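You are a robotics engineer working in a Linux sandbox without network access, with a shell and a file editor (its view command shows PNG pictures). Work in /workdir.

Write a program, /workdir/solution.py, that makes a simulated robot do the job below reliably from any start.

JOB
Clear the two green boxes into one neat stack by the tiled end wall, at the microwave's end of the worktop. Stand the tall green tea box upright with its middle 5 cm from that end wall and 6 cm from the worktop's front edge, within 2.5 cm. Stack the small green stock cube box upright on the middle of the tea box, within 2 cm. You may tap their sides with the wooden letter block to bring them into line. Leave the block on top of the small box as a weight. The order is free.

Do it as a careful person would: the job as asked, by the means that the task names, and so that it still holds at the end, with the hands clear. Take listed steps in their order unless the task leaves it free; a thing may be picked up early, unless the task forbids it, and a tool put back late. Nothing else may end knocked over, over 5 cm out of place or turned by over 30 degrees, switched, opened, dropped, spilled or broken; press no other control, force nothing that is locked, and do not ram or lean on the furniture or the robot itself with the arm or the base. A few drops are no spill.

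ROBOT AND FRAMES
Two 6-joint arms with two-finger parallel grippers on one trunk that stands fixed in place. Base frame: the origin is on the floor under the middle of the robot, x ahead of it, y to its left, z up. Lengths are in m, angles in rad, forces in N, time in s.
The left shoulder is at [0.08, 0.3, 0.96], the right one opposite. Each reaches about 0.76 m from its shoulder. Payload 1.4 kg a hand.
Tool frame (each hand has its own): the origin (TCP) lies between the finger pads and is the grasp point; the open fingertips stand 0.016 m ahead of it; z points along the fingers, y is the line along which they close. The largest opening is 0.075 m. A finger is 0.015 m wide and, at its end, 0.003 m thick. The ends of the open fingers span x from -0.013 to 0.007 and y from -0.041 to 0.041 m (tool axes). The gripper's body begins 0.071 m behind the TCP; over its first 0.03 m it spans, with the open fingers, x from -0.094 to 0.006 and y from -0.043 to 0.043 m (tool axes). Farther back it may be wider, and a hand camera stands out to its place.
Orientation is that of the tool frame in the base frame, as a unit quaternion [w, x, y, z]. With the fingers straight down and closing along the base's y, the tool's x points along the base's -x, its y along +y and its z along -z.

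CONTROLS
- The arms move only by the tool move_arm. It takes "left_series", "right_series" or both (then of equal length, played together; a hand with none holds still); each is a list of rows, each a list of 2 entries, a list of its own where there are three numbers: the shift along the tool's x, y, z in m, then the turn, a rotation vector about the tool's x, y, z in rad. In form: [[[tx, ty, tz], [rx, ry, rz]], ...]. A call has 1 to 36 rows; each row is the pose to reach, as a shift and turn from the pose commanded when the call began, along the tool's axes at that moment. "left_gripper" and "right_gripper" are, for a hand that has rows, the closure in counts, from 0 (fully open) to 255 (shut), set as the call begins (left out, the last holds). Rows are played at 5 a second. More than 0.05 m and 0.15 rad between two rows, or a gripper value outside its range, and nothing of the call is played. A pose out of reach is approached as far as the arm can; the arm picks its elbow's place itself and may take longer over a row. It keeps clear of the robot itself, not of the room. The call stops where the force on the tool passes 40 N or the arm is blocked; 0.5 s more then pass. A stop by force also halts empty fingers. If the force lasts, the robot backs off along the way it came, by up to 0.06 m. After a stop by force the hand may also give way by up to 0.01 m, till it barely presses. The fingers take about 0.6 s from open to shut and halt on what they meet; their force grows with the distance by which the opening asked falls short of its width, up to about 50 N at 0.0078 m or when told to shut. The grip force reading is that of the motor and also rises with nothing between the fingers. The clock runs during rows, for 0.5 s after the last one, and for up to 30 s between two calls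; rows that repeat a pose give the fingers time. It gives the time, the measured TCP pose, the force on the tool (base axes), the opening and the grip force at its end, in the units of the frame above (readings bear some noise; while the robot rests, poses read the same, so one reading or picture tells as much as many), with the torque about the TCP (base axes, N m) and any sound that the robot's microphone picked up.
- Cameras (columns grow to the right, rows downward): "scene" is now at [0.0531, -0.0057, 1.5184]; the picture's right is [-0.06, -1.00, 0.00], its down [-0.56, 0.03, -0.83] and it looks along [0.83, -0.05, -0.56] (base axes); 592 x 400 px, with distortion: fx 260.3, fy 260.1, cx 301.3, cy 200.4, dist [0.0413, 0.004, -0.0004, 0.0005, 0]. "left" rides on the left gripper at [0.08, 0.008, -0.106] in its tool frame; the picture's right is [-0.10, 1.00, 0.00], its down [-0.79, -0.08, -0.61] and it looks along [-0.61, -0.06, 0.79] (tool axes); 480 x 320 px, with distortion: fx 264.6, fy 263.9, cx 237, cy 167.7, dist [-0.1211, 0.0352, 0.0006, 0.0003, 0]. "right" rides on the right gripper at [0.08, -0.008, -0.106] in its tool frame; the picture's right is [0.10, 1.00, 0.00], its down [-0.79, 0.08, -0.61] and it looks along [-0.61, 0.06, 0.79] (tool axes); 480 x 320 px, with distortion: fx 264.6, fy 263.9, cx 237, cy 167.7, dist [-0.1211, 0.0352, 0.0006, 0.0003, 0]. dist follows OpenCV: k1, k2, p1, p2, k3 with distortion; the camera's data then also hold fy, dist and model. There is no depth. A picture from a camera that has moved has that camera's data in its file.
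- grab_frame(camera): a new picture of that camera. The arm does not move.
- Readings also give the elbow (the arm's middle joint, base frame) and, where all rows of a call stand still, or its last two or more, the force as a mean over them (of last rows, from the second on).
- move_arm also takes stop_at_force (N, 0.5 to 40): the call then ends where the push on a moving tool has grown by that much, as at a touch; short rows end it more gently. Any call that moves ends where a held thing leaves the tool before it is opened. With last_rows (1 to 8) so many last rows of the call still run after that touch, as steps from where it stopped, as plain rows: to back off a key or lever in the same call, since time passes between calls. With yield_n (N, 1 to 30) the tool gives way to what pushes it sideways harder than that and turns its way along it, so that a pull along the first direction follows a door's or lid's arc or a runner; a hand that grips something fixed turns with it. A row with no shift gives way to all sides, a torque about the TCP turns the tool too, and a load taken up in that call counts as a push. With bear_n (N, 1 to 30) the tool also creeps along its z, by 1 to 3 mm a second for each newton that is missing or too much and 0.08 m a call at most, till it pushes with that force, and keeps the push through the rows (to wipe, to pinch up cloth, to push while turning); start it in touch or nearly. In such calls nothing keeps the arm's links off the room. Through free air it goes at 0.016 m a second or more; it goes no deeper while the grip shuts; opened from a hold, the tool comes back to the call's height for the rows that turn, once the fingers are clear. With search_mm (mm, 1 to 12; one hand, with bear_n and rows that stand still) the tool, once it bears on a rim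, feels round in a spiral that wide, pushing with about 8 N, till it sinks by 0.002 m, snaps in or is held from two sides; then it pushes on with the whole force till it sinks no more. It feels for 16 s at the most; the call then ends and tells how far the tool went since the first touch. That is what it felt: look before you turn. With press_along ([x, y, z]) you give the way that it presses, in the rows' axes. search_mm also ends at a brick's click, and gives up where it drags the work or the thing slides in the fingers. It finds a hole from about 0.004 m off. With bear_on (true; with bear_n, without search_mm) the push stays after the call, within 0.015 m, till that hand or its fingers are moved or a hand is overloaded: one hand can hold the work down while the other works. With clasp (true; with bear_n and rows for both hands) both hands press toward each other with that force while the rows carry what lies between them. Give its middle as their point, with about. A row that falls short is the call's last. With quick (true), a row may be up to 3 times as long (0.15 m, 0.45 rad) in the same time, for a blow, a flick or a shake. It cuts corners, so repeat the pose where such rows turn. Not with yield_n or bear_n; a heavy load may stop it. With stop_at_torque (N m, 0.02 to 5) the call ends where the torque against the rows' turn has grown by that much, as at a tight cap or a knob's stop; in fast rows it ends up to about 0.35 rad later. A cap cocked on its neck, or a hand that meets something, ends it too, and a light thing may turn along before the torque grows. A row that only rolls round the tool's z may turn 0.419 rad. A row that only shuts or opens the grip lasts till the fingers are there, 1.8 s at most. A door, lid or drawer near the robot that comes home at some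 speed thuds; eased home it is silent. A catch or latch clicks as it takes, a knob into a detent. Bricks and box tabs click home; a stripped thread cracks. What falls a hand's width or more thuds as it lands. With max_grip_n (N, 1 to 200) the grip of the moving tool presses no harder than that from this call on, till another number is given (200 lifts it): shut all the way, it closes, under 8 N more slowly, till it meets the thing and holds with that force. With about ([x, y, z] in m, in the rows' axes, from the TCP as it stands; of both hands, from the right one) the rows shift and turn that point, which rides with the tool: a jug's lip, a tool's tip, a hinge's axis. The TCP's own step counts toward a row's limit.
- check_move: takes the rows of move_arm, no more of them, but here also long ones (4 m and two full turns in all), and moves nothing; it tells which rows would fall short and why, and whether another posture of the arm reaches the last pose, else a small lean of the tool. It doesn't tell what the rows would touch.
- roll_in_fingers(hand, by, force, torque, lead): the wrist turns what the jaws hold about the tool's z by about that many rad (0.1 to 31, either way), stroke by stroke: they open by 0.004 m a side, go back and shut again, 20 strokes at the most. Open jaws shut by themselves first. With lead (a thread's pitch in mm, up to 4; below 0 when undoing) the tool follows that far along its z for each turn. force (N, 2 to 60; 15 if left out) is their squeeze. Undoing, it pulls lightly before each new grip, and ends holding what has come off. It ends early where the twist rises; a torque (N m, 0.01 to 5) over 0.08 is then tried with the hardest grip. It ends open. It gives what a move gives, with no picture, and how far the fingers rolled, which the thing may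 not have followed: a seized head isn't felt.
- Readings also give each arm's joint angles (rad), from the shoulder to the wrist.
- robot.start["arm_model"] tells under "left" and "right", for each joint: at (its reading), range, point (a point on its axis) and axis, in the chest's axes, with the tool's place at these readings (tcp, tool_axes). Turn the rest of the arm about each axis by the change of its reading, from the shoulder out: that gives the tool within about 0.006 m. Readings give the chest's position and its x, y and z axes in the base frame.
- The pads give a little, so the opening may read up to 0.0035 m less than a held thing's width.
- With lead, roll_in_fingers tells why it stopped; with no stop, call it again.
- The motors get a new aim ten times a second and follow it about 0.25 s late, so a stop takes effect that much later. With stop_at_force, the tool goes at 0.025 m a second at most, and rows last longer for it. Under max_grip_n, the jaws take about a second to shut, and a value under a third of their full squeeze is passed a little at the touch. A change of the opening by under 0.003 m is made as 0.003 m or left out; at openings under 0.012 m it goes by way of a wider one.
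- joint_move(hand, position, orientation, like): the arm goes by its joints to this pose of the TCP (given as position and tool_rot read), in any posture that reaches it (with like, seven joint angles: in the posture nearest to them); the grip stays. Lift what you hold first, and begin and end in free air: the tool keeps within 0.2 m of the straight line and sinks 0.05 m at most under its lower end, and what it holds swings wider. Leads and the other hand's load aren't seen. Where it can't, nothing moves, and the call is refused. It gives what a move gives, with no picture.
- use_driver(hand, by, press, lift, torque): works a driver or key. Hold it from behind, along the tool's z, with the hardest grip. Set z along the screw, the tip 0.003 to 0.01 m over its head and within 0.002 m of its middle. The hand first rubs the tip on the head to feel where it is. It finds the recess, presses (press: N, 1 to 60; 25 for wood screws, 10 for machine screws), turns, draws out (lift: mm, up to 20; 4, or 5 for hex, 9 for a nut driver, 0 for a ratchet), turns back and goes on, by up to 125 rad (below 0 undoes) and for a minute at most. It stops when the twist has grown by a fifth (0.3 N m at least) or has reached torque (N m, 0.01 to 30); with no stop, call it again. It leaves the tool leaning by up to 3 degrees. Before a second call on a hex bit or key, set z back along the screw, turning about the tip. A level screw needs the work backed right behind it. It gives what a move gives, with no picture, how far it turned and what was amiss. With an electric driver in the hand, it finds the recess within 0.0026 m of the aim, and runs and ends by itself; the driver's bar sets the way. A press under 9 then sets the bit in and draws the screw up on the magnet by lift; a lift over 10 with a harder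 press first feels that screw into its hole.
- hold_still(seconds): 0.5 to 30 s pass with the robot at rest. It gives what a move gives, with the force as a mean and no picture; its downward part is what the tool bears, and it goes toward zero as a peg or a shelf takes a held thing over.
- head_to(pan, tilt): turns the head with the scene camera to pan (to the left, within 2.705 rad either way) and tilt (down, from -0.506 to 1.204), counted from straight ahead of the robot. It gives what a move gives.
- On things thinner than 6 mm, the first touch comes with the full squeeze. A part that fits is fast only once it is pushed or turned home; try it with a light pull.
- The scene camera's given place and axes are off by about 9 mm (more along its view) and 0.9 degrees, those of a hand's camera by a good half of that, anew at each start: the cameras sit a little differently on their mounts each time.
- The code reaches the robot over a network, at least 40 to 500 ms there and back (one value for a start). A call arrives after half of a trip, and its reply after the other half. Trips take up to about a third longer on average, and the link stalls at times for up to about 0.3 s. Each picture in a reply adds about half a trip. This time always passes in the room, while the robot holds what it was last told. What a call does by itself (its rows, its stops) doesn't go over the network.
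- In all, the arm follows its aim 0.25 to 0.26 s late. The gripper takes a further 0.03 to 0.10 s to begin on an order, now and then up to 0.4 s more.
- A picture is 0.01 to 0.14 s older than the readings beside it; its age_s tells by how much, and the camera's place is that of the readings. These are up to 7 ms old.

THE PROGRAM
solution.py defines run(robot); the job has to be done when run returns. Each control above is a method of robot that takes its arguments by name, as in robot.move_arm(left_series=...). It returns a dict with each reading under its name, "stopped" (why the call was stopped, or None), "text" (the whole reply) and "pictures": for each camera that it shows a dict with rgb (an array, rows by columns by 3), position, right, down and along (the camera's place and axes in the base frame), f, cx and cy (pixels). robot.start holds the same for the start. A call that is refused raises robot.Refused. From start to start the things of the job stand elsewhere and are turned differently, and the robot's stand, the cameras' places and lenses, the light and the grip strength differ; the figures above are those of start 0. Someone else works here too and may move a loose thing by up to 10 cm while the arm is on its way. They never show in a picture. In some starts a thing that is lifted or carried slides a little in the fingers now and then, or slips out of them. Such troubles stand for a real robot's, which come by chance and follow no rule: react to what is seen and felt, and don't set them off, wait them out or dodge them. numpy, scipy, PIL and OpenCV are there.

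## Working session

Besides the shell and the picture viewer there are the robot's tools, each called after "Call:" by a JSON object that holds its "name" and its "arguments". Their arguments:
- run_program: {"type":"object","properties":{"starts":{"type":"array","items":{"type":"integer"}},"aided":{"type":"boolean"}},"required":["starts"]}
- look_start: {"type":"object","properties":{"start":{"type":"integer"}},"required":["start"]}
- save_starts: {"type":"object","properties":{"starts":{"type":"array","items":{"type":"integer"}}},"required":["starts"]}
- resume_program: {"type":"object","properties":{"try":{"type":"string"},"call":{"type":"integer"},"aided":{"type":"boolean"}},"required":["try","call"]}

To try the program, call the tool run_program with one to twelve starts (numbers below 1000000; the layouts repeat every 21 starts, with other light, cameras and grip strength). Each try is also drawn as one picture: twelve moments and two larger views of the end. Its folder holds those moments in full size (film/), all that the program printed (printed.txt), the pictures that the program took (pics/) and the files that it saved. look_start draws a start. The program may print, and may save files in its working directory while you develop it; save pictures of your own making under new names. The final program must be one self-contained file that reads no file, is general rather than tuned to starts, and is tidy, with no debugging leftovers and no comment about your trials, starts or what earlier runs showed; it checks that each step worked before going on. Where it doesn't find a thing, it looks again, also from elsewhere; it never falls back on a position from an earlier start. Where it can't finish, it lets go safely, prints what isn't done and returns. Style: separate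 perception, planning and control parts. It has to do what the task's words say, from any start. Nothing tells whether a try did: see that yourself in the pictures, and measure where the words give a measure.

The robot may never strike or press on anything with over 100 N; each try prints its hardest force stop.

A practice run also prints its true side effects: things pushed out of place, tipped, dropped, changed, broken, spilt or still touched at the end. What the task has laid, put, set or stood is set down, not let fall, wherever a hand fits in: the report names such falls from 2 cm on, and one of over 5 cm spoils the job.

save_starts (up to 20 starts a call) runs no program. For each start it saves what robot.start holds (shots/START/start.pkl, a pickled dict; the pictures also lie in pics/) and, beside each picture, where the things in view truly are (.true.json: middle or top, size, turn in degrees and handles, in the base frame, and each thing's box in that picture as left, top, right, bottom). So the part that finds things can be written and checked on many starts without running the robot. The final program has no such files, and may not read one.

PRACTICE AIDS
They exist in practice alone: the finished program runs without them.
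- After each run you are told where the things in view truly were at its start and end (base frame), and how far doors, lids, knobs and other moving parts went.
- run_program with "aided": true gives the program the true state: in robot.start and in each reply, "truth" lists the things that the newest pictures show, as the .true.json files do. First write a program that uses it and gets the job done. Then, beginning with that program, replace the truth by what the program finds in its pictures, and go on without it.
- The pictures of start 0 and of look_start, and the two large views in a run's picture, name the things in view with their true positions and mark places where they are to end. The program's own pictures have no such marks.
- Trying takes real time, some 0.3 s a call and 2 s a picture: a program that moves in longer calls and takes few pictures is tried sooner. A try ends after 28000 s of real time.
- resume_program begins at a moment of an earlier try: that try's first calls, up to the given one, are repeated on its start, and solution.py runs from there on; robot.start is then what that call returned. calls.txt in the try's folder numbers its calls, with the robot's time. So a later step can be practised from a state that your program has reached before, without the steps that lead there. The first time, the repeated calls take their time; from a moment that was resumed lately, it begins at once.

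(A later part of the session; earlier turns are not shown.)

Call:
{"name": "run_program", "arguments": {"starts": [0,2,3,5,6,7,9,13], "aided": true}}

```text
start 0: the program ran to its end; ended at 63 s after 46 calls; force stops 0; side effects: none; picture: runs/007_start0/film.png
truly, at the start (base frame, m): box of peppermint tea middle [0.638, 0.079, 0.975], turned -100.0 degrees; worktop over the washer top [0.831, 0.154, 0.91], turned -180.0 degrees; box of stock cubes middle [0.576, -0.312, 0.94], turned -180.0 degrees; letter block a middle [0.605, -0.135, 0.93], turned -53.0 degrees; washing machine power button middle [0.478, 0.314, 0.787], slid to -0.0 (shut 0.0, open 0.003); washing machine start button middle [0.478, 0.279, 0.745], slid to -0.0 (shut 0.0, open 0.003); washing machine programme dial middle [0.471, 0.521, 0.765], turned to 0.0 degrees (shut 0.0, open 240.0); stop button middle [0.732, -0.459, 0.953], slid to -0.0 (shut 0.0, open 0.002); door middle [0.748, -0.266, 1.043], turned to 0.0 degrees (shut 0.0, open 100.0); start button middle [0.732, -0.503, 0.953], slid to -0.0 (shut 0.0, open 0.002); time dial middle [0.723, -0.481, 1.048], turned to 0.0 degrees (shut 0.0, open 330.0); back door handle middle [0.411, -0.692, 1.07], turned to -0.0 degrees (shut 0.0, open 40.0); washing machine detergent drawer middle [0.544, 0.693, 0.757], slid to 0.0 (shut 0.0, open 0.16)
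truly, at the end (base frame, m): box of peppermint tea middle [0.638, 0.079, 0.975], turned -100.0 degrees; worktop over the washer top [0.831, 0.154, 0.91], turned -180.0 degrees; box of stock cubes middle [0.578, -0.314, 0.94], turned -177.0 degrees; letter block a middle [0.607, -0.132, 0.93], turned -53.0 degrees; washing machine power button middle [0.478, 0.314, 0.787], slid to -0.0 (shut 0.0, open 0.003); washing machine start button middle [0.478, 0.279, 0.745], slid to -0.0 (shut 0.0, open 0.003); door middle [0.748, -0.266, 1.043], turned to 0.0 degrees (shut 0.0, open 100.0); time dial middle [0.723, -0.481, 1.048], turned to 0.0 degrees (shut 0.0, open 330.0); stop button middle [0.732, -0.459, 0.953], slid to -0.0 (shut 0.0, open 0.002); washing machine programme dial middle [0.471, 0.521, 0.765], turned to 0.0 degrees (shut 0.0, open 240.0); start button middle [0.732, -0.503, 0.953], slid to -0.0 (shut 0.0, open 0.002); back door handle middle [0.411, -0.692, 1.07], turned to -0.0 degrees (shut 0.0, open 40.0); box of crackers middle [0.83, -0.48, 1.265], turned -110.0 degrees; box of oat hoops middle [0.88, -0.35, 1.287], turned -120.0 degrees; microwave middle [0.907, -0.322, 1.037], turned -90.0 degrees
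truly, parts that move: washing machine power button slides from 0 (shut) to 3 (open) mm: -0 at the start, -0 to -0 on the way, -0 at the end; washing machine start button slides from 0 (shut) to 3 (open) mm: -0 at the start, -0 to -0 on the way, -0 at the end; washing machine programme dial turns from 0 (shut) to 240 (open) degrees: 0 at the start, 0 to 0 on the way, 0 at the end; stop button slides from 0 (shut) to 2 (open) mm: -0 at the start, -0 to -0 on the way, -0 at the end; door turns from 0 (shut) to 100 (open) degrees: 0 at the start, 0 to 0 on the way, 0 at the end; start button slides from 0 (shut) to 2 (open) mm: -0 at the start, -0 to -0 on the way, -0 at the end; time dial turns from 0 (shut) to 330 (open) degrees: 0 at the start, 0 to 0 on the way, 0 at the end; back door handle turns from 0 (shut) to 40 (open) degrees: -0 at the start, -0 to -0 on the way, -0 at the end
.8, -0.1, 0.5]
  carry[0, 0, 0.02] lock a [0.603, -0.133, 0.94] -53.0 1 inhand [12.  2. 11.] 0.0396 14.0 [4.7, 0.7, 1.5]
  carry[0, 0, 0] lock a [0.607, -0.132, 0.93] -53.0 0 inhand [12.  1. 10.] 0.0396 14.2 [4.2, 0.7, 3.3]
  close  cubes [0.576, -0.315, 0.94] 180.0 0 inhand [ 5. -2.  7.] 0.0391 11.8 [-0.6, -0.1, 1.1]
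  close  cubes [0.576, -0.315, 0.94] 180.0 0 inhand [ 5. -2.  7.] 0.0391 12.4 [-2.0, -0.1, 0.3]
  carry[0, 0, 0.01]  cubes [0.574, -0.315, 0.943] 180.0 1 inhand [ 6. -2.  7.] 0.0391 11.7 [-3.6, -1.1, -1.0]
  carry[0, 0, 0.03]  cubes [0.574, -0.314, 0.955] 180.0 2 inhand [ 6. -1.  8.] 0.0391 11.5 [-1.5, -0.7, -2.4]
  carry[0, 0, 0.08]  cubes [0.578, -0.314, 0.94] -177.0 0 inhand [57. -1. 55.] 0.0101 0.0 [-2.1, -0.6, -1.4]
 STOP carry[0, 0, 0.08] stopped in row 3 (right hand): the held thing left the tool; the commanded pose is now the measured one [0.5766, -0.3134, 1.0193]
.
.
.
.
.
.
.
.
.
.
.
.
.
.
.
.
.
.
.
.
.
.
.
.
.
.
.
.
.
.
.
.
.
.
.
.
.
.
.
.
.
.
.
.
.
.
.
.
.
.
.
.
.
.
.
.
.
.
.
.
.
.
.
.
.
.
.
.
.
.
.
.
.
.
.
.
.
.
.
.
.
.
.
.
.
.
.
.
.
.
.
.
.
.
.
.
.
.
.
.
.
.
.
.
.
.
.
.
.
.
.
.
.
.
.
.
.
.
.
.
.
.
.
.
.
.
.
.
.
.
.
.
.
.
.
.
.
.
.
.
.
.
.
.
.
.
.
.
.
.
.
.
.
.
.
.
.
.
.
.
.
.
.
.
.
.
.
.
.
.
.
.
.
.
.
.
.
.
.
.
.
.
.
.
.
.
.
.
.
.
.
.
.
.
.
.
.
.
.
.
.
.
.
.
.
.
.
.
.
.
.
.
.
.
.
.
.
.
.
.
.
.
.
.
.
.
.
.
.
.
.
.
.
.
.
.
.
.
.
.
.
.
.
.
.
.
.
.
.
.
.
.
.
.
.
.
.
.
.
.
.
.
.
.
.
.
.
.
.
.
.
.
.
.
.
.
.
.
.
.
.
.
.
.
.
.
.
.
.
.
.
.
.
.
.
.
.
.
.
.
.
.
.
.
.
.
.
.
.
.
.
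.
.
.
.
.
.
.
.
.
.
.
.
.
.
.
.
.
.
.
.
.
.
.
.
.
.
.
.
.
.
.
.
.
.
.
.
.
.
.
.
.
.
.
.
.
.
.
.
.
.
.
.
.
.
.
.
.
.
.
.
.
.
.
.
.
.
.
.
.
.
.
.
.
.
.
.
.
.
.
.
.
.
.
.
.
.
.
.
.
.
.
.
.
.
.
.
.
.
.
.
.
.
.
.
.
.
.
.
.
.
.
.
.
.
.
.
.
.
.
.
.
.
.
.
.
.
.
.
.
.
.
.
.
.
.
.
.
.
.
.
.
.
.
.
.
.
.
.
.
.
.
.
.
.
.
.
.
.
.
.
.
.
.
.
.
.
.
.
.
.
.
.
.
.
.
.
.
.
.
.
.
.
.
.
.
.
.
.
.
.
.
.
.
.
.
.
.
.
.
.
.
.
.
.
.
.
.
.
.
.
.
.
.
.
.
.
.
.
.
.
.
.
.
.
.
.
.
.
.
.
.
.
.
.
.
.
.
.
.
.
.
.
.
.
.
.
.
.
.
.
.
.
.
.
.
.
.
.
.
.
.
.
.
.
.
.
.
.
.
.
.
.
.
.
.
.
.
.
.
.
.
.
.
.
.
.
.
.
.
.
.
.
.
.
.
.
.
.
.
.
.
.
.
.
.
.
.
.
.
.
.
.
.
.
.
.
.
.
.
.
.
.
.
.
.
.
.
.
.
.
.
.
.
.
.
.
.
.
.
.
.
.
.
.
.
.
.
.
.
.
.
.
.
.
.
.
.
.
.
.
.
.
.
.
.
.
.
.
.
.
.
.
.
.
.
.
.
.
.
.
.
.
.
.
.
.
.
.
.
.
.
.
.
.
.
.
.
.
.
.
.
.
.
.
.
.
.
.
.
.
.
.
.
.
.
.
.
.
.
.
.
.
.
.
.
.
.
.
.
.
.
.
.
.
.
.
.
.
.
.
.
.
.
.
.
.
.
.
.
.
.
.
.
.
.
.
.
.
.
.
.
.
.
.
.
.
.
.
.
.
.
.
.
.
.
.
.
.
.
.
.
.
.
.
.
.
.
.
.

start 2: the program ran to its end; ended at 70 s after 48 calls; force stops 0; side effects: box of stock cubes tipped; picture: runs/007_start2/film.png
truly, at the start (base frame, m): box of peppermint tea middle [0.583, 0.033, 0.975], turned 180.0 degrees; worktop over the washer top [0.781, 0.154, 0.91], turned -180.0 degrees; letter block a middle [0.542, -0.173, 0.93], turned -117.0 degrees; washing machine power button middle [0.428, 0.314, 0.787], slid to -0.0 (shut 0.0, open 0.003); washing machine start button middle [0.428, 0.279, 0.745], slid to -0.0 (shut 0.0, open 0.003); washing machine programme dial middle [0.421, 0.521, 0.765], turned to 0.0 degrees (shut 0.0, open 240.0); door middle [0.698, -0.266, 1.043], turned to 0.0 degrees (shut 0.0, open 100.0); time dial middle [0.673, -0.481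, 1.048], turned to 0.0 degrees (shut 0.0, open 330.0); back door thumb-turn middle [0.4, -0.71, 0.95], turned to 90.0 degrees (shut 90.0, open 0.0); washing machine detergent drawer middle [0.494, 0.693, 0.757], slid to 0.0 (shut 0.0, open 0.16); back door handle middle [0.361, -0.692, 1.07], turned to -0.0 degrees (shut 0.0, open 40.0)
truly, at the end (base frame, m): box of peppermint tea middle [0.583, 0.033, 0.975], turned 180.0 degrees; worktop over the washer top [0.781, 0.154, 0.91], turned -180.0 degrees; box of stock cubes middle [0.615, -0.497, 0.93], turned -174.0 degrees; letter block a middle [0.565, -0.257, 0.93], turned -114.0 degrees; washing machine power button middle [0.428, 0.314, 0.787], slid to -0.0 (shut 0.0, open 0.003); time dial middle [0.673, -0.481, 1.048], turned to 0.0 degrees (shut 0.0, open 330.0); washing machine start button middle [0.428, 0.279, 0.745], slid to -0.0 (shut 0.0, open 0.003); stop button middle [0.682, -0.459, 0.953], slid to -0.0 (shut 0.0, open 0.002); start button middle [0.682, -0.503, 0.953], slid to -0.0 (shut 0.0, open 0.002); door middle [0.698, -0.266, 1.043], turned to 0.0 degrees (shut 0.0, open 100.0); box of crackers middle [0.78, -0.48, 1.265], turned -110.0 degrees; washing machine programme dial middle [0.421, 0.521, 0.765], turned to 0.0 degrees (shut 0.0, open 240.0); back door thumb-turn middle [0.4, -0.71, 0.95], turned to 90.0 degrees (shut 90.0, open 0.0); box of oat hoops middle [0.83, -0.35, 1.287], turned -120.0 degrees; microwave middle [0.857, -0.322, 1.037], turned -90.0 degrees
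truly, parts that move: washing machine power button slides from 0 (shut) to 3 (open) mm: -0 at the start, -0 to -0 on the way, -0 at the end; washing machine start button slides from 0 (shut) to 3 (open) mm: -0 at the start, -0 to -0 on the way, -0 at the end; washing machine programme dial turns from 0 (shut) to 240 (open) degrees: 0 at the start, 0 to 0 on the way, 0 at the end; door turns from 0 (shut) to 100 (open) degrees: 0 at the start, 0 to 0 on the way, 0 at the end; time dial turns from 0 (shut) to 330 (open) degrees: 0 at the start, 0 to 0 on the way, 0 at the end; back door thumb-turn turns from 90 (shut) to 0 (open) degrees: 90 at the start, 90 to 90 on the way, 90 at the end; washing machine detergent drawer slides from 0 (shut) to 160 (open) mm: 0 at the start, 0 to 0 on the way, 0 at the end; back door handle turns from 0 (shut) to 40 (open) degrees: -0 at the start, -0 to -0 on the way, -0 at the end
  close  cubes [0.592, -0.376, 0.94] -179.0 0 inhand [ 5. -3.  6.] 0.039 11.5 [-1.2, -0.4, 0.4]
  close  cubes [0.592, -0.376, 0.94] -179.0 0 inhand [ 5. -3.  6.] 0.039 11.1 [-1.5, 0.5, 1.1]
  carry[0, 0, 0.01]  cubes [0.589, -0.375, 0.942] -179.0 1 inhand [ 6. -2.  6.] 0.039 10.9 [-4.2, 0.1, -2.3]
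  carry[0, 0, 0.03]  cubes [0.588, -0.375, 0.954] -179.0 2 inhand [ 6. -2.  6.] 0.039 11.0 [-2.2, -0.1, -2.7]
  carry[0, 0, 0.08]  cubes [0.59, -0.375, 1.002] -179.0 2 inhand [ 6. -3.  6.] 0.039 11.2 [-1.7, 0.2, -4.1]
  carry[0, 0, 0.14]  cubes [0.59, -0.373, 1.061] -179.0 5 inhand [ 6. -1.  6.] 0.039 11.3 [-4.2, 1.2, -6.3]
  carry[0, -0.06, 0.14]  cubes [0.615, -0.497, 0.93] -174.0 90 inhand [115. -64. 110.] 0.0227 0.0 [2.6, -0.4, 1.2]
 STOP carry[0, -0.06, 0.14] stopped in row 3 (right hand): the held thing left the tool; the commanded pose is now the measured one [0.5893, -0.4326, 1.0869]
.
.
.
.
.
.
.
.
.
.
.
.
.
.
.
.
.
.
.
.
.
.
.
.
.
.
.
.
.
.
.
.
.
.
.
.
.
.
.
.
.
.
.
.
.
.
.
.
.
.
.
.
.
.
.
.
.
.
.
.
.
.
.
.
.
.
.
.
.
.
.
.
.
.
.
.
.
.
.
.
.
.
.
.
.
.
.
.
.
.
.
.
.
.
.
.
.
.
.
.
.
.
.
.
.
.
.
.
.
.
.
.
.
.
.
.
.
.
.
.
.
.
.
.
.
.
.
.
.
.
.
.
.
.
.
.
.
.
.
.
.
.
.
.
.
.
.
.
.
.
.
.
.
.
.
.
.
.
.
.
.
.
.
.
.
.
.
.
.
.
.
.
.
.
.
.
.
.
.
.
.
.
.
.
.
.
.
.
.
.
.
.
.
.
.
.
.
.
.
.
.
.
.
.
.
.
.
.
.
.
.
.
.
.
.
.
.
.
.
.
.
.
.
.
.
.
.
.
.
.
.
.
.
.
.
.
.
.
.
.
.
.
.
.
.
.
.
.
.
.
.
.
.
.
.
.
.
.
.
.
.
.
.
.
.
.
.
.
.
.
.
.
.
.
.
.
.
.
.
.
.
.
.
.
.
.
.
.
.
.
.
.
.
.
.
.
.
.
.
.
.
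.
.
.
.
.
.
.
.
.
.
.
.
.
.
.
.
.
.
.
.
.
.
.
.
.
.
.
.
.
.
.
.
.
.
.
.
.
.
.
.
.
.
.
.
.
.
.
.
.
.
.
.
.
.
.
.
.
.
.
.
.
.
.
.
.
.
.
.
.
.
.
.
.
.
.
.
.
.
.
.
.
.
.
.
.
.
.
.
.
.
.
.
.
.
.
.
.
.
.
.
.
.
.
.
.
.
.
.
.
.
.
.
.
.
.
.
.
.
.
.
.
.
.
.
.
.
.
.
.
.
.
.
.
.
.
.
.
.
.
.
.
.
.
.
.
.
.
.
.
.
.
.
.
.
.
.
.
.
.
.
.
.
.
.
.
.
.
.
.
.
.
.
.
.
.
.
.
.
.
.
.
.
.
.
.
.
.
.
.
.
.
.
.
.
.
.
.
.
.
.
.
.
.
.
.
.
.
.
.
.
.
.
.
.
.
.
.
.
.
.
.
.
.
.
.
.
.
.
.
.
.
.
.
.
.
.
.
.
.
.
.
.
.
.
.
.
.
.
.
.
.
.
.
.
.
.
.
.
.
.
.
.
.
.
.
.
.
.
.
.
.
.
.
.
.
.
.
.
.
.
.
.
.
.
.
.
.
.
.
.
.
.
.
.
.
.
.
.
.
.
.
.
.
.
.
.
.
.
.
.
.
.
.
.
.
.
.
.
.
.
.
.
.
.
.
.
.
.
.
.
.
.
.
.
.
.
.
.
.
.
.
.
.
.
.
.
.
.
.
.
.
.
.
.
.
.
.
.
.
.
.
.
.
.
.
.
.
.
.
.
.
.
.
.
.
.
.
.
.
.
.
.
.
.
.
.
.
.
.
.
.
.
.
.
.
.
.
.
.
.
.
.
.
.
.
.
.
.
.
.
.
.
.
.
.
.
.
.
.
.
.
.
.
.
.
.
.
.
.
.
.
.
.
.
.
.
.
.
.
.
.
.
.
.
.
.
.
.
.
.
.
.
.
.
.
.
.
.
.
.
.
.
.
.
.
.
.
.
.
.
.
.
.
.
.
.
.
.
.
.
.
.
.
.
.
.
.
.
.
.
.
.
.
.
.
.
.
.
.

start 3: the program ran to its end; ended at 66 s after 50 calls; force stops 0; side effects: none; picture: runs/007_start3/film.png
truly, at the start (base frame, m): box of peppermint tea middle [0.608, 0.115, 0.975], turned 9.0 degrees; worktop over the washer top [0.781, 0.204, 0.91], turned -180.0 degrees; box of stock cubes middle [0.584, -0.312, 0.94], turned -180.0 degrees; letter block a middle [0.541, -0.047, 0.93], turned -81.0 degrees; washing machine power button middle [0.428, 0.364, 0.787], slid to -0.0 (shut 0.0, open 0.003); washing machine start button middle [0.428, 0.329, 0.745], slid to -0.0 (shut 0.0, open 0.003); washing machine programme dial middle [0.421, 0.571, 0.765], turned to 0.0 degrees (shut 0.0, open 240.0); time dial middle [0.673, -0.431, 1.048], turned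 to 0.0 degrees (shut 0.0, open 330.0); door middle [0.698, -0.216, 1.043], turned to 0.0 degrees (shut 0.0, open 100.0); back door handle middle [0.361, -0.642, 1.07], turned to -0.0 degrees (shut 0.0, open 40.0)
truly, at the end (base frame, m): box of peppermint tea middle [0.608, 0.115, 0.975], turned 9.0 degrees; worktop over the washer top [0.781, 0.204, 0.91], turned -180.0 degrees; box of stock cubes middle [0.585, -0.309, 0.94], turned -180.0 degrees; letter block a middle [0.543, -0.053, 0.93], turned -82.0 degrees; stop button middle [0.682, -0.409, 0.953], slid to -0.0 (shut 0.0, open 0.002); washing machine power button middle [0.428, 0.364, 0.787], slid to -0.0 (shut 0.0, open 0.003); door middle [0.698, -0.216, 1.043], turned to 0.0 degrees (shut 0.0, open 100.0); start button middle [0.682, -0.453, 0.953], slid to -0.0 (shut 0.0, open 0.002); washing machine start button middle [0.428, 0.329, 0.745], slid to -0.0 (shut 0.0, open 0.003); washing machine programme dial middle [0.421, 0.571, 0.765], turned to 0.0 degrees (shut 0.0, open 240.0); back door handle middle [0.361, -0.642, 1.07], turned to -0.0 degrees (shut 0.0, open 40.0); microwave middle [0.857, -0.272, 1.037], turned -90.0 degrees; box of crackers middle [0.78, -0.43, 1.265], turned -110.0 degrees; toaster browning dial middle [0.772, 0.002, 0.948], turned to 100.0 degrees (shut 0.0, open 250.0); box of oat hoops middle [0.83, -0.3, 1.287], turned -120.0 degrees
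truly, parts that move: washing machine power button slides from 0 (shut) to 3 (open) mm: -0 at the start, -0 to -0 on the way, -0 at the end; washing machine start button slides from 0 (shut) to 3 (open) mm: -0 at the start, -0 to -0 on the way, -0 at the end; washing machine programme dial turns from 0 (shut) to 240 (open) degrees: 0 at the start, 0 to 0 on the way, 0 at the end; time dial turns from 0 (shut) to 330 (open) degrees: 0 at the start, 0 to 0 on the way, 0 at the end; door turns from 0 (shut) to 100 (open) degrees: 0 at the start, 0 to 0 on the way, 0 at the end; back door handle turns from 0 (shut) to 40 (open) degrees: -0 at the start, -0 to -0 on the way, -0 at the end; back door thumb-turn turns from 90 (shut) to 0 (open) degrees: 90 at the start, 90 to 90 on the way, 90 at the end; stop button slides from 0 (shut) to 2 (open) mm: -0 at the start, -0 to -0 on the way, -0 at the end
inhand [5. 0. 7.] 0.0389 11.6 [-5.6, -0.2, -2.6]
  carry[0, 0, 0.03]  cubes [0.583, -0.311, 0.958] -179.0 3 inhand [5. 1. 8.] 0.0389 11.1 [1.4, 0.1, -2.9]
  carry[0, 0, 0.08]  cubes [0.583, -0.311, 1.003] -179.0 3 inhand [5. 1. 8.] 0.0389 11.3 [-0.8, -0.4, -3.2]
  carry[0, 0, 0.14]  cubes [0.584, -0.31, 1.059] -180.0 6 inhand [7. 2. 8.] 0.0389 11.3 [0.1, -0.1, -2.8]
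  carry[0, -0.06, 0.14]  cubes [0.584, -0.366, 1.073] 180.0 7 inhand [6. 4. 8.] 0.0389 11.2 [-5.2, 0.6, -2.5]
  carry[0, 0.03, 0.14]  cubes [0.585, -0.28, 1.065] -179.0 6 inhand [7. 2. 8.] 0.0389 11.5 [6.3, 0.2, 1.5]
  carry[0, 0, 0.08]  cubes [0.584, -0.307, 1.019] -180.0 3 inhand [4. 4. 7.] 0.0389 11.9 [0.1, 0.3, -0.3]
  carry[0, 0, 0.02]  cubes [0.584, -0.308, 0.961] -180.0 3 inhand [4. 3. 7.] 0.0389 11.9 [1.9, 0.7, 2.3]
  carry[0, 0, 0]  cubes [0.585, -0.308, 0.941] -180.0 3 inhand [5. 3. 7.] 0.0389 11.3 [0.6, 0.4, 1.6]
.
.
.
.
.
.
.
.
.
.
.
.
.
.
.
.
.
.
.
.
.
.
.
.
.
.
.
.
.
.
.
.
.
.
.
.
.
.
.
.
.
.
.
.
.
.
.
.
.
.
.
.
.
.
.
.
.
.
.
.
.
.
.
.
.
.
.
.
.
.
.
.
.
.
.
.
.
.
.
.
.
.
.
.
.
.
.
.
.
.
.
.
.
.
.
.
.
.
.
.
.
.
.
.
.
.
.
.
.
.
.
.
.
.
.
.
.
.
.
.
.
.
.
.
.
.
.
.
.
.
.
.
.
.
.
.
.
.
.
.
.
.
.
.
.
.
.
.
.
.
.
.
.
.
.
.
.
.
.
.
.
.
.
.
.
.
.
.
.
.
.
.
.
.
.
.
.
.
.
.
.
.
.
.
.
.
.
.
.
.
.
.
.
.
.
.
.
.
.
.
.
.
.
.
.
.
.
.
.
.
.
.
.
.
.
.
.
.
.
.
.
.
.
.
.
.
.
.
.
.
.
.
.
.
.
.
.
.
.
.
.
.
.
.
.
.
.
.
.
.
.
.
.
.
.
.
.
.
.
.
.
.
.
.
.
.
.
.
.
.
.
.
.
.
.
.
.
.
.
.
.
.
.
.
.
.
.
.
.
.
.
.
.
.
.
.
.
.
.
.
.
.
.
.
.
.
.
.
.
.
.
.
.
.
.
.
.
.
.
.
.
.
.
.
.
.
.
.
.
.
.
.
.
.
.
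.
.
.
.
.
.
.
.
.
.
.
.
.
.
.
.
.
.
.
.
.
.
.
.
.
.
.
.
.
.
.
.
.
.
.
.
.
.
.
.
.
.
.
.
.
.
.
.
.
.
.
.
.
.
.
.
.
.
.
.
.
.
.
.
.
.
.
.
.
.
.
.
.
.
.
.
.
.
.
.
.
.
.
.
.
.
.
.
.
.
.
.
.
.
.
.
.
.
.
.
.
.
.
.
.
.
.
.
.
.
.
.
.
.
.
.
.
.
.
.
.
.
.
.
.
.
.
.
.
.
.
.
.
.
.
.
.
.
.
.
.
.
.
.
.
.
.
.
.
.
.
.
.
.
.
.
.
.
.
.
.
.
.
.
.
.
.
.
.
.
.
.
.
.
.
.
.
.
.
.
.
.
.
.
.
.
.
.
.
.
.
.
.
.
.
.
.
.
.
.
.
.
.
.
.
.
.
.
.
.
.
.
.
.
.
.
.
.
.
.
.
.
.
.
.
.
.
.
.
.
.
.
.
.
.
.
.
.
.
.
.
.
.
.
.
.
.
.
.
.
.
.
.
.
.
.
.
.
.
.
.
.
.
.
.
.
.
.
.
.
.
.
.
.
.
.
.
.
.
.
.
.
.
.
.
.
.
.
.
.
.
.
.
.
.
.
.
.
.
.
.
.
.
.
.
.
.
.
.
.
.
.
.
.
.
.
.
.
.
.
.
.
.
.
.
.
.
.
.
.
.
.
.
.
.
.
.
.
.
.
.
.
.
.
.
.
.
.
.
.
.
.
.
.
.
.
.
.
.
.
.
.
.
.
.
.
.
.
.
.
.
.
.
.
.
.
.
.
.
.
.
.
.
.
.
.
.
.
.
.
.
.
.
.
.
.
.
.
.
.
.
.
.
.
.
.
.
.
.
.
.
.
.
.
.
.
.
.
.
.
.
.
.
.
.
.
.
.
.
.
.
.
.
.
.
.
.
.
.
.
.
.
.
.
.
.
.
.
.
.
.
.
.
.
.
.
.
.
.
.
.
.
.
.
.

start 5: the program ran to its end; ended at 83 s after 50 calls; force stops 0; side effects: none; picture: runs/007_start5/film.png
truly, at the start (base frame, m): box of peppermint tea middle [0.658, 0.073, 0.975], turned 98.0 degrees; worktop over the washer top [0.831, 0.154, 0.91], turned -180.0 degrees; box of stock cubes middle [0.567, -0.33, 0.94], turned -180.0 degrees; letter block a middle [0.626, -0.095, 0.93], turned -164.0 degrees; washing machine power button middle [0.478, 0.314, 0.787], slid to -0.0 (shut 0.0, open 0.003); washing machine start button middle [0.478, 0.279, 0.745], slid to -0.0 (shut 0.0, open 0.003); washing machine programme dial middle [0.471, 0.521, 0.765], turned to 0.0 degrees (shut 0.0, open 240.0); stop button middle [0.732, -0.459, 0.953], slid to -0.0 (shut 0.0, open 0.002); door middle [0.748, -0.266, 1.043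], turned to 0.0 degrees (shut 0.0, open 100.0); start button middle [0.732, -0.503, 0.953], slid to -0.0 (shut 0.0, open 0.002); time dial middle [0.723, -0.481, 1.048], turned to 0.0 degrees (shut 0.0, open 330.0); back door thumb-turn middle [0.45, -0.71, 0.95], turned to 90.0 degrees (shut 90.0, open 0.0); back door handle middle [0.411, -0.692, 1.07], turned to -0.0 degrees (shut 0.0, open 40.0); washing machine detergent drawer middle [0.544, 0.693, 0.757], slid to 0.0 (shut 0.0, open 0.16)
truly, at the end (base frame, m): box of peppermint tea middle [0.658, 0.073, 0.975], turned 98.0 degrees; worktop over the washer top [0.831, 0.154, 0.91], turned -180.0 degrees; box of stock cubes middle [0.565, -0.327, 0.94], turned 180.0 degrees; letter block a middle [0.634, -0.093, 0.93], turned -163.0 degrees; washing machine power button middle [0.478, 0.314, 0.787], slid to -0.0 (shut 0.0, open 0.003); door middle [0.748, -0.266, 1.043], turned to 0.0 degrees (shut 0.0, open 100.0); washing machine start button middle [0.478, 0.279, 0.745], slid to -0.0 (shut 0.0, open 0.003); stop button middle [0.732, -0.459, 0.953], slid to -0.0 (shut 0.0, open 0.002); time dial middle [0.723, -0.481, 1.048], turned to 0.0 degrees (shut 0.0, open 330.0); start button middle [0.732, -0.503, 0.953], slid to -0.0 (shut 0.0, open 0.002); washing machine programme dial middle [0.471, 0.521, 0.765], turned to 0.0 degrees (shut 0.0, open 240.0); back door handle middle [0.411, -0.692, 1.07], turned to -0.0 degrees (shut 0.0, open 40.0); toaster browning dial middle [0.822, -0.048, 0.948], turned to 100.0 degrees (shut 0.0, open 250.0)
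truly, parts that move: washing machine power button slides from 0 (shut) to 3 (open) mm: -0 at the start, -0 to -0 on the way, -0 at the end; washing machine start button slides from 0 (shut) to 3 (open) mm: -0 at the start, -0 to -0 on the way, -0 at the end; washing machine programme dial turns from 0 (shut) to 240 (open) degrees: 0 at the start, 0 to 0 on the way, 0 at the end; stop button slides from 0 (shut) to 2 (open) mm: -0 at the start, -0 to -0 on the way, -0 at the end; door turns from 0 (shut) to 100 (open) degrees: 0 at the start, 0 to 0 on the way, 0 at the end; start button slides from 0 (shut) to 2 (open) mm: -0 at the start, -0 to -0 on the way, -0 at the end; time dial turns from 0 (shut) to 330 (open) degrees: 0 at the start, 0 to 0 on the way, 0 at the end; back door thumb-turn turns from 90 (shut) to 0 (open) degrees: 90 at the start, 90 to 90 on the way, 90 at the end
hand [5. 1. 7.] 0.0387 12.8 [-3.9, -0.3, -2.6]
  carry[0, 0, 0.03]  cubes [0.565, -0.33, 0.955] -180.0 2 inhand [5. 1. 7.] 0.0387 13.1 [-4.2, -0.8, -2.9]
  carry[0, 0, 0.08]  cubes [0.566, -0.33, 1.002] -180.0 2 inhand [6. 0. 7.] 0.0387 13.2 [0.2, -0.5, -3.5]
  carry[0, 0, 0.14]  cubes [0.566, -0.329, 1.06] -180.0 5 inhand [7. 0. 7.] 0.0387 13.3 [-0.3, -0.1, -3.4]
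  carry[0, -0.06, 0.14]  cubes [0.564, -0.387, 1.074] 180.0 7 inhand [7. 3. 7.] 0.0387 13.2 [-4.0, 2.0, -3.1]
  carry[0, 0.03, 0.14]  cubes [0.569, -0.3, 1.065] -179.0 6 inhand [ 7. -0.  8.] 0.0387 12.7 [5.0, -0.4, 1.0]
  carry[0, 0, 0.08]  cubes [0.567, -0.327, 1.022] 180.0 1 inhand [5. 2. 6.] 0.0387 12.4 [0.0, 0.9, 0.6]
  carry[0, 0, 0.02]  cubes [0.564, -0.327, 0.962] 180.0 2 inhand [4. 2. 6.] 0.0387 13.2 [-3.7, 0.9, -0.4]
  carry[0, 0, 0]  cubes [0.565, -0.327, 0.941] 180.0 2 inhand [5. 3. 7.] 0.0387 13.3 [-0.1, 0.8, 1.3]
.
.
.
.
.
.
.
.
.
.
.
.
.
.
.
.
.
.
.
.
.
.
.
.
.
.
.
.
.
.
.
.
.
.
.
.
.
.
.
.
.
.
.
.
.
.
.
.
.
.
.
.
.
.
.
.
.
.
.
.
.
.
.
.
.
.
.
.
.
.
.
.
.
.
.
.
.
.
.
.
.
.
.
.
.
.
.
.
.
.
.
.
.
.
.
.
.
.
.
.
.
.
.
.
.
.
.
.
.
.
.
.
.
.
.
.
.
.
.
.
.
.
.
.
.
.
.
.
.
.
.
.
.
.
.
.
.
.
.
.
.
.
.
.
.
.
.
.
.
.
.
.
.
.
.
.
.
.
.
.
.
.
.
.
.
.
.
.
.
.
.
.
.
.
.
.
.
.
.
.
.
.
.
.
.
.
.
.
.
.
.
.
.
.
.
.
.
.
.
.
.
.
.
.
.
.
.
.
.
.
.
.
.
.
.
.
.
.
.
.
.
.
.
.
.
.
.
.
.
.
.
.
.
.
.
.
.
.
.
.
.
.
.
.
.
.
.
.
.
.
.
.
.
.
.
.
.
.
.
.
.
.
.
.
.
.
.
.
.
.
.
.
.
.
.
.
.
.
.
.
.
.
.
.
.
.
.
.
.
.
.
.
.
.
.
.
.
.
.
.
.
.
.
.
.
.
.
.
.
.
.
.
.
.
.
.
.
.
.
.
.
.
.
.
.
.
.
.
.
.
.
.
.
.
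.
.
.
.
.
.
.
.
.
.
.
.
.
.
.
.
.
.
.
.
.
.
.
.
.
.
.
.
.
.
.
.
.
.
.
.
.
.
.
.
.
.
.
.
.
.
.
.
.
.
.
.
.
.
.
.
.
.
.
.
.
.
.
.
.
.
.
.
.
.
.
.
.
.
.
.
.
.
.
.
.
.
.
.
.
.
.
.
.
.
.
.
.
.
.
.
.
.
.
.
.
.
.
.
.
.
.
.
.
.
.
.
.
.
.
.
.
.
.
.
.
.
.
.
.
.
.
.
.
.
.
.
.
.
.
.
.
.
.
.
.
.
.
.
.
.
.
.
.
.
.
.
.
.
.
.
.
.
.
.
.
.
.
.
.
.
.
.
.
.
.
.
.
.
.
.
.
.
.
.
.
.
.
.
.
.
.
.
.
.
.
.
.
.
.
.
.
.
.
.
.
.
.
.
.
.
.
.
.
.
.
.
.
.
.
.
.
.
.
.
.
.
.
.
.
.
.
.
.
.
.
.
.
.
.
.
.
.
.
.
.
.
.
.
.
.
.
.
.
.
.
.
.
.
.
.
.
.
.
.
.
.
.
.
.
.
.
.
.
.
.
.
.
.
.
.
.
.
.
.
.
.
.
.
.
.
.
.
.
.
.
.
.
.
.
.
.
.
.
.
.
.
.
.
.
.
.
.
.
.
.
.
.
.
.
.
.
.
.
.
.
.
.
.
.
.
.
.
.
.
.
.
.
.
.
.
.
.
.
.
.
.
.
.
.
.
.
.
.
.
.
.
.
.
.
.
.
.
.
.
.
.
.
.
.
.
.
.
.
.
.
.
.
.
.
.
.
.
.
.
.
.
.
.
.
.
.
.
.
.
.
.
.
.
.
.
.
.
.
.
.
.
.
.
.
.
.
.
.
.
.
.
.
.
.
.
.
.
.
.
.
.
.
.
.
.
.
.
.
.
.
.
.
.
.
.
.
.
.
.
.
.
.
.
.
.
.
.
.
.
.
.
.
.
.
.
.
.
.
.
.
.
.
.
.
.

start 6: the program ran to its end; ended at 69 s after 50 calls; force stops 0; side effects: none; picture: runs/007_start6/film.png
truly, at the start (base frame, m): box of peppermint tea middle [0.61, 0.056, 0.975], turned -85.0 degrees; worktop over the washer top [0.781, 0.204, 0.91], turned -180.0 degrees; box of stock cubes middle [0.522, -0.228, 0.94], turned -180.0 degrees; letter block a middle [0.583, -0.087, 0.93], turned -50.0 degrees; washing machine power button middle [0.428, 0.364, 0.787], slid to -0.0 (shut 0.0, open 0.003); washing machine start button middle [0.428, 0.329, 0.745], slid to -0.0 (shut 0.0, open 0.003); washing machine programme dial middle [0.421, 0.571, 0.765], turned to 0.0 degrees (shut 0.0, open 240.0); back door handle middle [0.361, -0.642, 1.07], turned to -0.0 degrees (shut 0.0, open 40.0); stop button middle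 [0.682, -0.409, 0.953], slid to -0.0 (shut 0.0, open 0.002); start button middle [0.682, -0.453, 0.953], slid to -0.0 (shut 0.0, open 0.002); time dial middle [0.673, -0.431, 1.048], turned to 0.0 degrees (shut 0.0, open 330.0); door middle [0.698, -0.216, 1.043], turned to 0.0 degrees (shut 0.0, open 100.0)
truly, at the end (base frame, m): box of peppermint tea middle [0.61, 0.056, 0.975], turned -85.0 degrees; worktop over the washer top [0.781, 0.204, 0.91], turned -180.0 degrees; box of stock cubes middle [0.522, -0.228, 0.94], turned 180.0 degrees; letter block a middle [0.583, -0.084, 0.93], turned -51.0 degrees; washing machine power button middle [0.428, 0.364, 0.787], slid to -0.0 (shut 0.0, open 0.003); washing machine start button middle [0.428, 0.329, 0.745], slid to -0.0 (shut 0.0, open 0.003); door middle [0.698, -0.216, 1.043], turned to 0.0 degrees (shut 0.0, open 100.0); stop button middle [0.682, -0.409, 0.953], slid to -0.0 (shut 0.0, open 0.002); time dial middle [0.673, -0.431, 1.048], turned to 0.0 degrees (shut 0.0, open 330.0); start button middle [0.682, -0.453, 0.953], slid to -0.0 (shut 0.0, open 0.002); washing machine programme dial middle [0.421, 0.571, 0.765], turned to 0.0 degrees (shut 0.0, open 240.0); toaster browning dial middle [0.772, 0.002, 0.948], turned to 100.0 degrees (shut 0.0, open 250.0); back door handle middle [0.361, -0.642, 1.07], turned to -0.0 degrees (shut 0.0, open 40.0); back door thumb-turn middle [0.4, -0.66, 0.95], turned to 90.0 degrees (shut 90.0, open 0.0)
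truly, parts that move: washing machine power button slides from 0 (shut) to 3 (open) mm: -0 at the start, -0 to -0 on the way, -0 at the end; washing machine start button slides from 0 (shut) to 3 (open) mm: -0 at the start, -0 to -0 on the way, -0 at the end; washing machine programme dial turns from 0 (shut) to 240 (open) degrees: 0 at the start, 0 to 0 on the way, 0 at the end; back door handle turns from 0 (shut) to 40 (open) degrees: -0 at the start, -0 to -0 on the way, -0 at the end; stop button slides from 0 (shut) to 2 (open) mm: -0 at the start, -0 to -0 on the way, -0 at the end; start button slides from 0 (shut) to 2 (open) mm: -0 at the start, -0 to -0 on the way, -0 at the end; time dial turns from 0 (shut) to 330 (open) degrees: 0 at the start, 0 to 0 on the way, 0 at the end; door turns from 0 (shut) to 100 (open) degrees: 0 at the start, 0 to 0 on the way, 0 at the end
and [ 6. -0.  6.] 0.0392 11.8 [-3.1, -0.2, -2.3]
  carry[0, 0, 0.03]  cubes [0.519, -0.228, 0.954] -180.0 2 inhand [6. 0. 6.] 0.0392 12.0 [3.6, 1.0, -2.8]
  carry[0, 0, 0.08]  cubes [0.521, -0.228, 1.003] -180.0 2 inhand [6. 0. 6.] 0.0392 12.0 [1.2, 0.1, -2.3]
  carry[0, 0, 0.14]  cubes [0.523, -0.23, 1.064] -180.0 6 inhand [ 6. -2.  6.] 0.0392 12.2 [4.2, 0.7, 1.0]
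  carry[0, -0.06, 0.14]  cubes [0.522, -0.287, 1.067] -180.0 6 inhand [6. 0. 6.] 0.0392 12.2 [3.9, 1.4, 1.3]
  carry[0, 0.03, 0.14]  cubes [0.521, -0.202, 1.072] -179.0 7 inhand [ 6. -2.  6.] 0.0392 12.0 [-3.3, -2.2, -3.3]
  carry[0, 0, 0.08]  cubes [0.521, -0.228, 1.019] 180.0 0 inhand [6. 0. 6.] 0.0392 11.9 [2.8, 1.4, 2.3]
  carry[0, 0, 0.02]  cubes [0.522, -0.228, 0.958] 180.0 0 inhand [5. 0. 6.] 0.0392 12.2 [1.0, 0.6, 1.4]
  carry[0, 0, 0]  cubes [0.522, -0.228, 0.94] 180.0 0 inhand [5. 0. 6.] 0.0392 12.1 [1.2, 0.8, 1.8]
.
.
.
.
.
.
.
.
.
.
.
.
.
.
.
.
.
.
.
.
.
.
.
.
.
.
.
.
.
.
.
.
.
.
.
.
.
.
.
.
.
.
.
.
.
.
.
.
.
.
.
.
.
.
.
.
.
.
.
.
.
.
.
.
.
.
.
.
.
.
.
.
.
.
.
.
.
.
.
.
.
.
.
.
.
.
.
.
.
.
.
.
.
.
.
.
.
.
.
.
.
.
.
.
.
.
.
.
.
.
.
.
.
.
.
.
.
.
.
.
.
.
.
.
.
.
.
.
.
.
.
.
.
.
.
.
.
.
.
.
.
.
.
.
.
.
.
.
.
.
.
.
.
.
.
.
.
.
.
.
.
.
.
.
.
.
.
.
.
.
.
.
.
.
.
.
.
.
.
.
.
.
.
.
.
.
.
.
.
.
.
.
.
.
.
.
.
.
.
.
.
.
.
.
.
.
.
.
.
.
.
.
.
.
.
.
.
.
.
.
.
.
.
.
.
.
.
.
.
.
.
.
.
.
.
.
.
.
.
.
.
.
.
.
.
.
.
.
.
.
.
.
.
.
.
.
.
.
.
.
.
.
.
.
.
.
.
.
.
.
.
.
.
.
.
.
.
.
.
.
.
.
.
.
.
.
.
.
.
.
.
.
.
.
.
.
.
.
.
.
.
.
.
.
.
.
.
.
.
.
.
.
.
.
.
.
.
.
.
.
.
.
.
.
.
.
.
.
.
.
.
.
.
.
.
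.
.
.
.
.
.
.
.
.
.
.
.
.
.
.
.
.
.
.
.
.
.
.
.
.
.
.
.
.
.
.
.
.
.
.
.
.
.
.
.
.
.
.
.
.
.
.
.
.
.
.
.
.
.
.
.
.
.
.
.
.
.
.
.
.
.
.
.
.
.
.
.
.
.
.
.
.
.
.
.
.
.
.
.
.
.
.
.
.
.
.
.
.
.
.
.
.
.
.
.
.
.
.
.
.
.
.
.
.
.
.
.
.
.
.
.
.
.
.
.
.
.
.
.
.
.
.
.
.
.
.
.
.
.
.
.
.
.
.
.
.
.
.
.
.
.
.
.
.
.
.
.
.
.
.
.
.
.
.
.
.
.
.
.
.
.
.
.
.
.
.
.
.
.
.
.
.
.
.
.
.
.
.
.
.
.
.
.
.
.
.
.
.
.
.
.
.
.
.
.
.
.
.
.
.
.
.
.
.
.
.
.
.
.
.
.
.
.
.
.
.
.
.
.
.
.
.
.
.
.
.
.
.
.
.
.
.
.
.
.
.
.
.
.
.
.
.
.
.
.
.
.
.
.
.
.
.
.
.
.
.
.
.
.
.
.
.
.
.
.
.
.
.
.
.
.
.
.
.
.
.
.
.
.
.
.
.
.
.
.
.
.
.
.
.
.
.
.
.
.
.
.
.
.
.
.
.
.
.
.
.
.
.
.
.
.
.
.
.
.
.
.
.
.
.
.
.
.
.
.
.
.
.
.
.
.
.
.
.
.
.
.
.
.
.
.
.
.
.
.
.
.
.
.
.
.
.
.
.
.
.
.
.
.
.
.
.
.
.
.
.
.
.
.
.
.
.
.
.
.
.
.
.
.
.
.
.
.
.
.
.
.
.
.
.
.
.
.
.
.
.
.
.
.
.
.
.
.
.
.
.
.
.
.
.
.
.
.
.
.
.
.
.
.
.
.
.
.
.
.
.
.
.
.
.
.
.
.
.
.
.
.
.
.
.
.
.
.
.
.
.
.
.
.
.
.
.
.
.
.
.
.
.
.
.

start 7: the program ran to its end; ended at 73 s after 50 calls; force stops 0; side effects: none; picture: runs/007_start7/film.png
truly, at the start (base frame, m): box of peppermint tea middle [0.637, 0.097, 0.975], turned -86.0 degrees; box of stock cubes middle [0.604, -0.274, 0.94], turned -180.0 degrees; letter block a middle [0.602, -0.111, 0.93], turned 2.0 degrees; washing machine power button middle [0.478, 0.314, 0.787], slid to -0.0 (shut 0.0, open 0.003); washing machine start button middle [0.478, 0.279, 0.745], slid to -0.0 (shut 0.0, open 0.003); washing machine programme dial middle [0.471, 0.521, 0.765], turned to 0.0 degrees (shut 0.0, open 240.0); stop button middle [0.732, -0.459, 0.953], slid to -0.0 (shut 0.0, open 0.002); door middle [0.748, -0.266, 1.043], turned to 0.0 degrees (shut 0.0, open 100.0); start button middle [0.732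, -0.503, 0.953], slid to -0.0 (shut 0.0, open 0.002); time dial middle [0.723, -0.481, 1.048], turned to 0.0 degrees (shut 0.0, open 330.0); washing machine detergent drawer middle [0.544, 0.693, 0.757], slid to 0.0 (shut 0.0, open 0.16); back door handle middle [0.411, -0.692, 1.07], turned to -0.0 degrees (shut 0.0, open 40.0)
truly, at the end (base frame, m): box of peppermint tea middle [0.637, 0.097, 0.975], turned -86.0 degrees; worktop over the washer top [0.831, 0.154, 0.91], turned -180.0 degrees; box of stock cubes middle [0.603, -0.273, 0.94], turned -180.0 degrees; letter block a middle [0.603, -0.108, 0.93], turned 3.0 degrees; washing machine power button middle [0.478, 0.314, 0.787], slid to -0.0 (shut 0.0, open 0.003); door middle [0.748, -0.266, 1.043], turned to 0.0 degrees (shut 0.0, open 100.0); washing machine start button middle [0.478, 0.279, 0.745], slid to -0.0 (shut 0.0, open 0.003); stop button middle [0.732, -0.459, 0.953], slid to -0.0 (shut 0.0, open 0.002); time dial middle [0.723, -0.481, 1.048], turned to 0.0 degrees (shut 0.0, open 330.0); start button middle [0.732, -0.503, 0.953], slid to -0.0 (shut 0.0, open 0.002); washing machine programme dial middle [0.471, 0.521, 0.765], turned to 0.0 degrees (shut 0.0, open 240.0); toaster browning dial middle [0.822, -0.048, 0.948], turned to 100.0 degrees (shut 0.0, open 250.0); back door handle middle [0.411, -0.692, 1.07], turned to -0.0 degrees (shut 0.0, open 40.0); microwave middle [0.907, -0.322, 1.037], turned -90.0 degrees; toaster cancel button middle [0.825, 0.012, 0.948], slid to -0.0 (shut 0.0, open 0.002)
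truly, parts that move: washing machine power button slides from 0 (shut) to 3 (open) mm: -0 at the start, -0 to -0 on the way, -0 at the end; washing machine start button slides from 0 (shut) to 3 (open) mm: -0 at the start, -0 to -0 on the way, -0 at the end; washing machine programme dial turns from 0 (shut) to 240 (open) degrees: 0 at the start, 0 to 0 on the way, 0 at the end; stop button slides from 0 (shut) to 2 (open) mm: -0 at the start, -0 to -0 on the way, -0 at the end; door turns from 0 (shut) to 100 (open) degrees: 0 at the start, 0 to 0 on the way, 0 at the end; start button slides from 0 (shut) to 2 (open) mm: -0 at the start, -0 to -0 on the way, -0 at the end; time dial turns from 0 (shut) to 330 (open) degrees: 0 at the start, 0 to 0 on the way, 0 at the end; washing machine detergent drawer slides from 0 (shut) to 160 (open) mm: 0 at the start, 0 to 0 on the way, 0 at the end
nhand [6. 1. 8.] 0.0394 9.0 [-5.1, 0.4, -1.4]
  carry[0, 0, 0.03]  cubes [0.602, -0.272, 0.956] -180.0 2 inhand [6. 1. 8.] 0.0394 8.7 [-1.4, 0.7, -3.5]
  carry[0, 0, 0.08]  cubes [0.603, -0.272, 1.006] -180.0 2 inhand [7. 1. 8.] 0.0394 8.3 [-2.6, 0.7, -2.0]
  carry[0, 0, 0.14]  cubes [0.607, -0.272, 1.061] -179.0 5 inhand [5. 1. 8.] 0.0394 8.3 [2.5, 0.0, -0.6]
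  carry[0, -0.06, 0.14]  cubes [0.606, -0.336, 1.062] 180.0 6 inhand [ 6. -1.  8.] 0.0394 8.7 [-0.6, 0.5, -3.3]
  carry[0, 0.03, 0.14]  cubes [0.605, -0.244, 1.069] -179.0 6 inhand [ 5. -0.  8.] 0.0394 8.7 [-2.9, -1.1, -3.8]
  carry[0, 0, 0.08]  cubes [0.603, -0.273, 1.019] -180.0 0 inhand [6. 0. 7.] 0.0394 8.3 [-0.9, 1.0, 3.2]
  carry[0, 0, 0.02]  cubes [0.603, -0.273, 0.96] -180.0 0 inhand [6. 1. 8.] 0.0394 8.9 [0.6, 0.5, 1.2]
  carry[0, 0, 0]  cubes [0.603, -0.273, 0.94] -180.0 0 inhand [6. 0. 8.] 0.0391 8.2 [-1.0, -0.4, -0.8]
.
.
.
.
.
.
.
.
.
.
.
.
.
.
.
.
.
.
.
.
.
.
.
.
.
.
.
.
.
.
.
.
.
.
.
.
.
.
.
.
.
.
.
.
.
.
.
.
.
.
.
.
.
.
.
.
.
.
.
.
.
.
.
.
.
.
.
.
.
.
.
.
.
.
.
.
.
.
.
.
.
.
.
.
.
.
.
.
.
.
.
.
.
.
.
.
.
.
.
.
.
.
.
.
.
.
.
.
.
.
.
.
.
.
.
.
.
.
.
.
.
.
.
.
.
.
.
.
.
.
.
.
.
.
.
.
.
.
.
.
.
.
.
.
.
.
.
.
.
.
.
.
.
.
.
.
.
.
.
.
.
.
.
.
.
.
.
.
.
.
.
.
.
.
.
.
.
.
.
.
.
.
.
.
.
.
.
.
.
.
.
.
.
.
.
.
.
.
.
.
.
.
.
.
.
.
.
.
.
.
.
.
.
.
.
.
.
.
.
.
.
.
.
.
.
.
.
.
.
.
.
.
.
.
.
.
.
.
.
.
.
.
.
.
.
.
.
.
.
.
.
.
.
.
.
.
.
.
.
.
.
.
.
.
.
.
.
.
.
.
.
.
.
.
.
.
.
.
.
.
.
.
.
.
.
.
.
.
.
.
.
.
.
.
.
.
.
.
.
.
.
.
.
.
.
.
.
.
.
.
.
.
.
.
.
.
.
.
.
.
.
.
.
.
.
.
.
.
.
.
.
.
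.
.
.
.
.
.
.
.
.
.
.
.
.
.
.
.
.
.
.
.
.
.
.
.
.
.
.
.
.
.
.
.
.
.
.
.
.
.
.
.
.
.
.
.
.
.
.
.
.
.
.
.
.
.
.
.
.
.
.
.
.
.
.
.
.
.
.
.
.
.
.
.
.
.
.
.
.
.
.
.
.
.
.
.
.
.
.
.
.
.
.
.
.
.
.
.
.
.
.
.
.
.
.
.
.
.
.
.
.
.
.
.
.
.
.
.
.
.
.
.
.
.
.
.
.
.
.
.
.
.
.
.
.
.
.
.
.
.
.
.
.
.
.
.
.
.
.
.
.
.
.
.
.
.
.
.
.
.
.
.
.
.
.
.
.
.
.
.
.
.
.
.
.
.
.
.
.
.
.
.
.
.
.
.
.
.
.
.
.
.
.
.
.
.
.
.
.
.
.
.
.
.
.
.
.
.
.
.
.
.
.
.
.
.
.
.
.
.
.
.
.
.
.
.
.
.
.
.
.
.
.
.
.
.
.
.
.
.
.
.
.
.
.
.
.
.
.
.
.
.
.
.
.
.
.
.
.
.
.
.
.
.
.
.
.
.
.
.
.
.
.
.
.
.
.
.
.
.
.
.
.
.
.
.
.
.
.
.
.
.
.
.
.
.
.
.
.
.
.
.
.
.
.
.
.
.
.
.
.
.
.
.
.
.
.
.
.
.
.
.
.
.
.
.
.
.
.
.
.
.
.
.
.
.
.
.
.
.
.
.
.
.
.
.
.
.
.
.
.
.
.
.
.
.
.
.
.
.
.
.
.
.
.
.
.
.
.
.
.
.
.
.
.
.
.
.
.
.
.
.
.
.
.
.
.
.
.
.
.
.
.
.
.
.
.
.
.
.
.
.
.
.
.
.
.
.
.
.
.
.
.
.
.
.
.
.
.
.
.
.
.
.
.
.
.
.
.
.
.
.
.
.
.
.
.
.
.
.
.
.
.
.
.
.
.
.
.
.
.
.
.
.
.
.
.
.
.
.
.
.
.
.
.
.
.
.
.
.

start 9: the program ran to its end; ended at 64 s after 50 calls; force stops 0; side effects: none; picture: runs/007_start9/film.png
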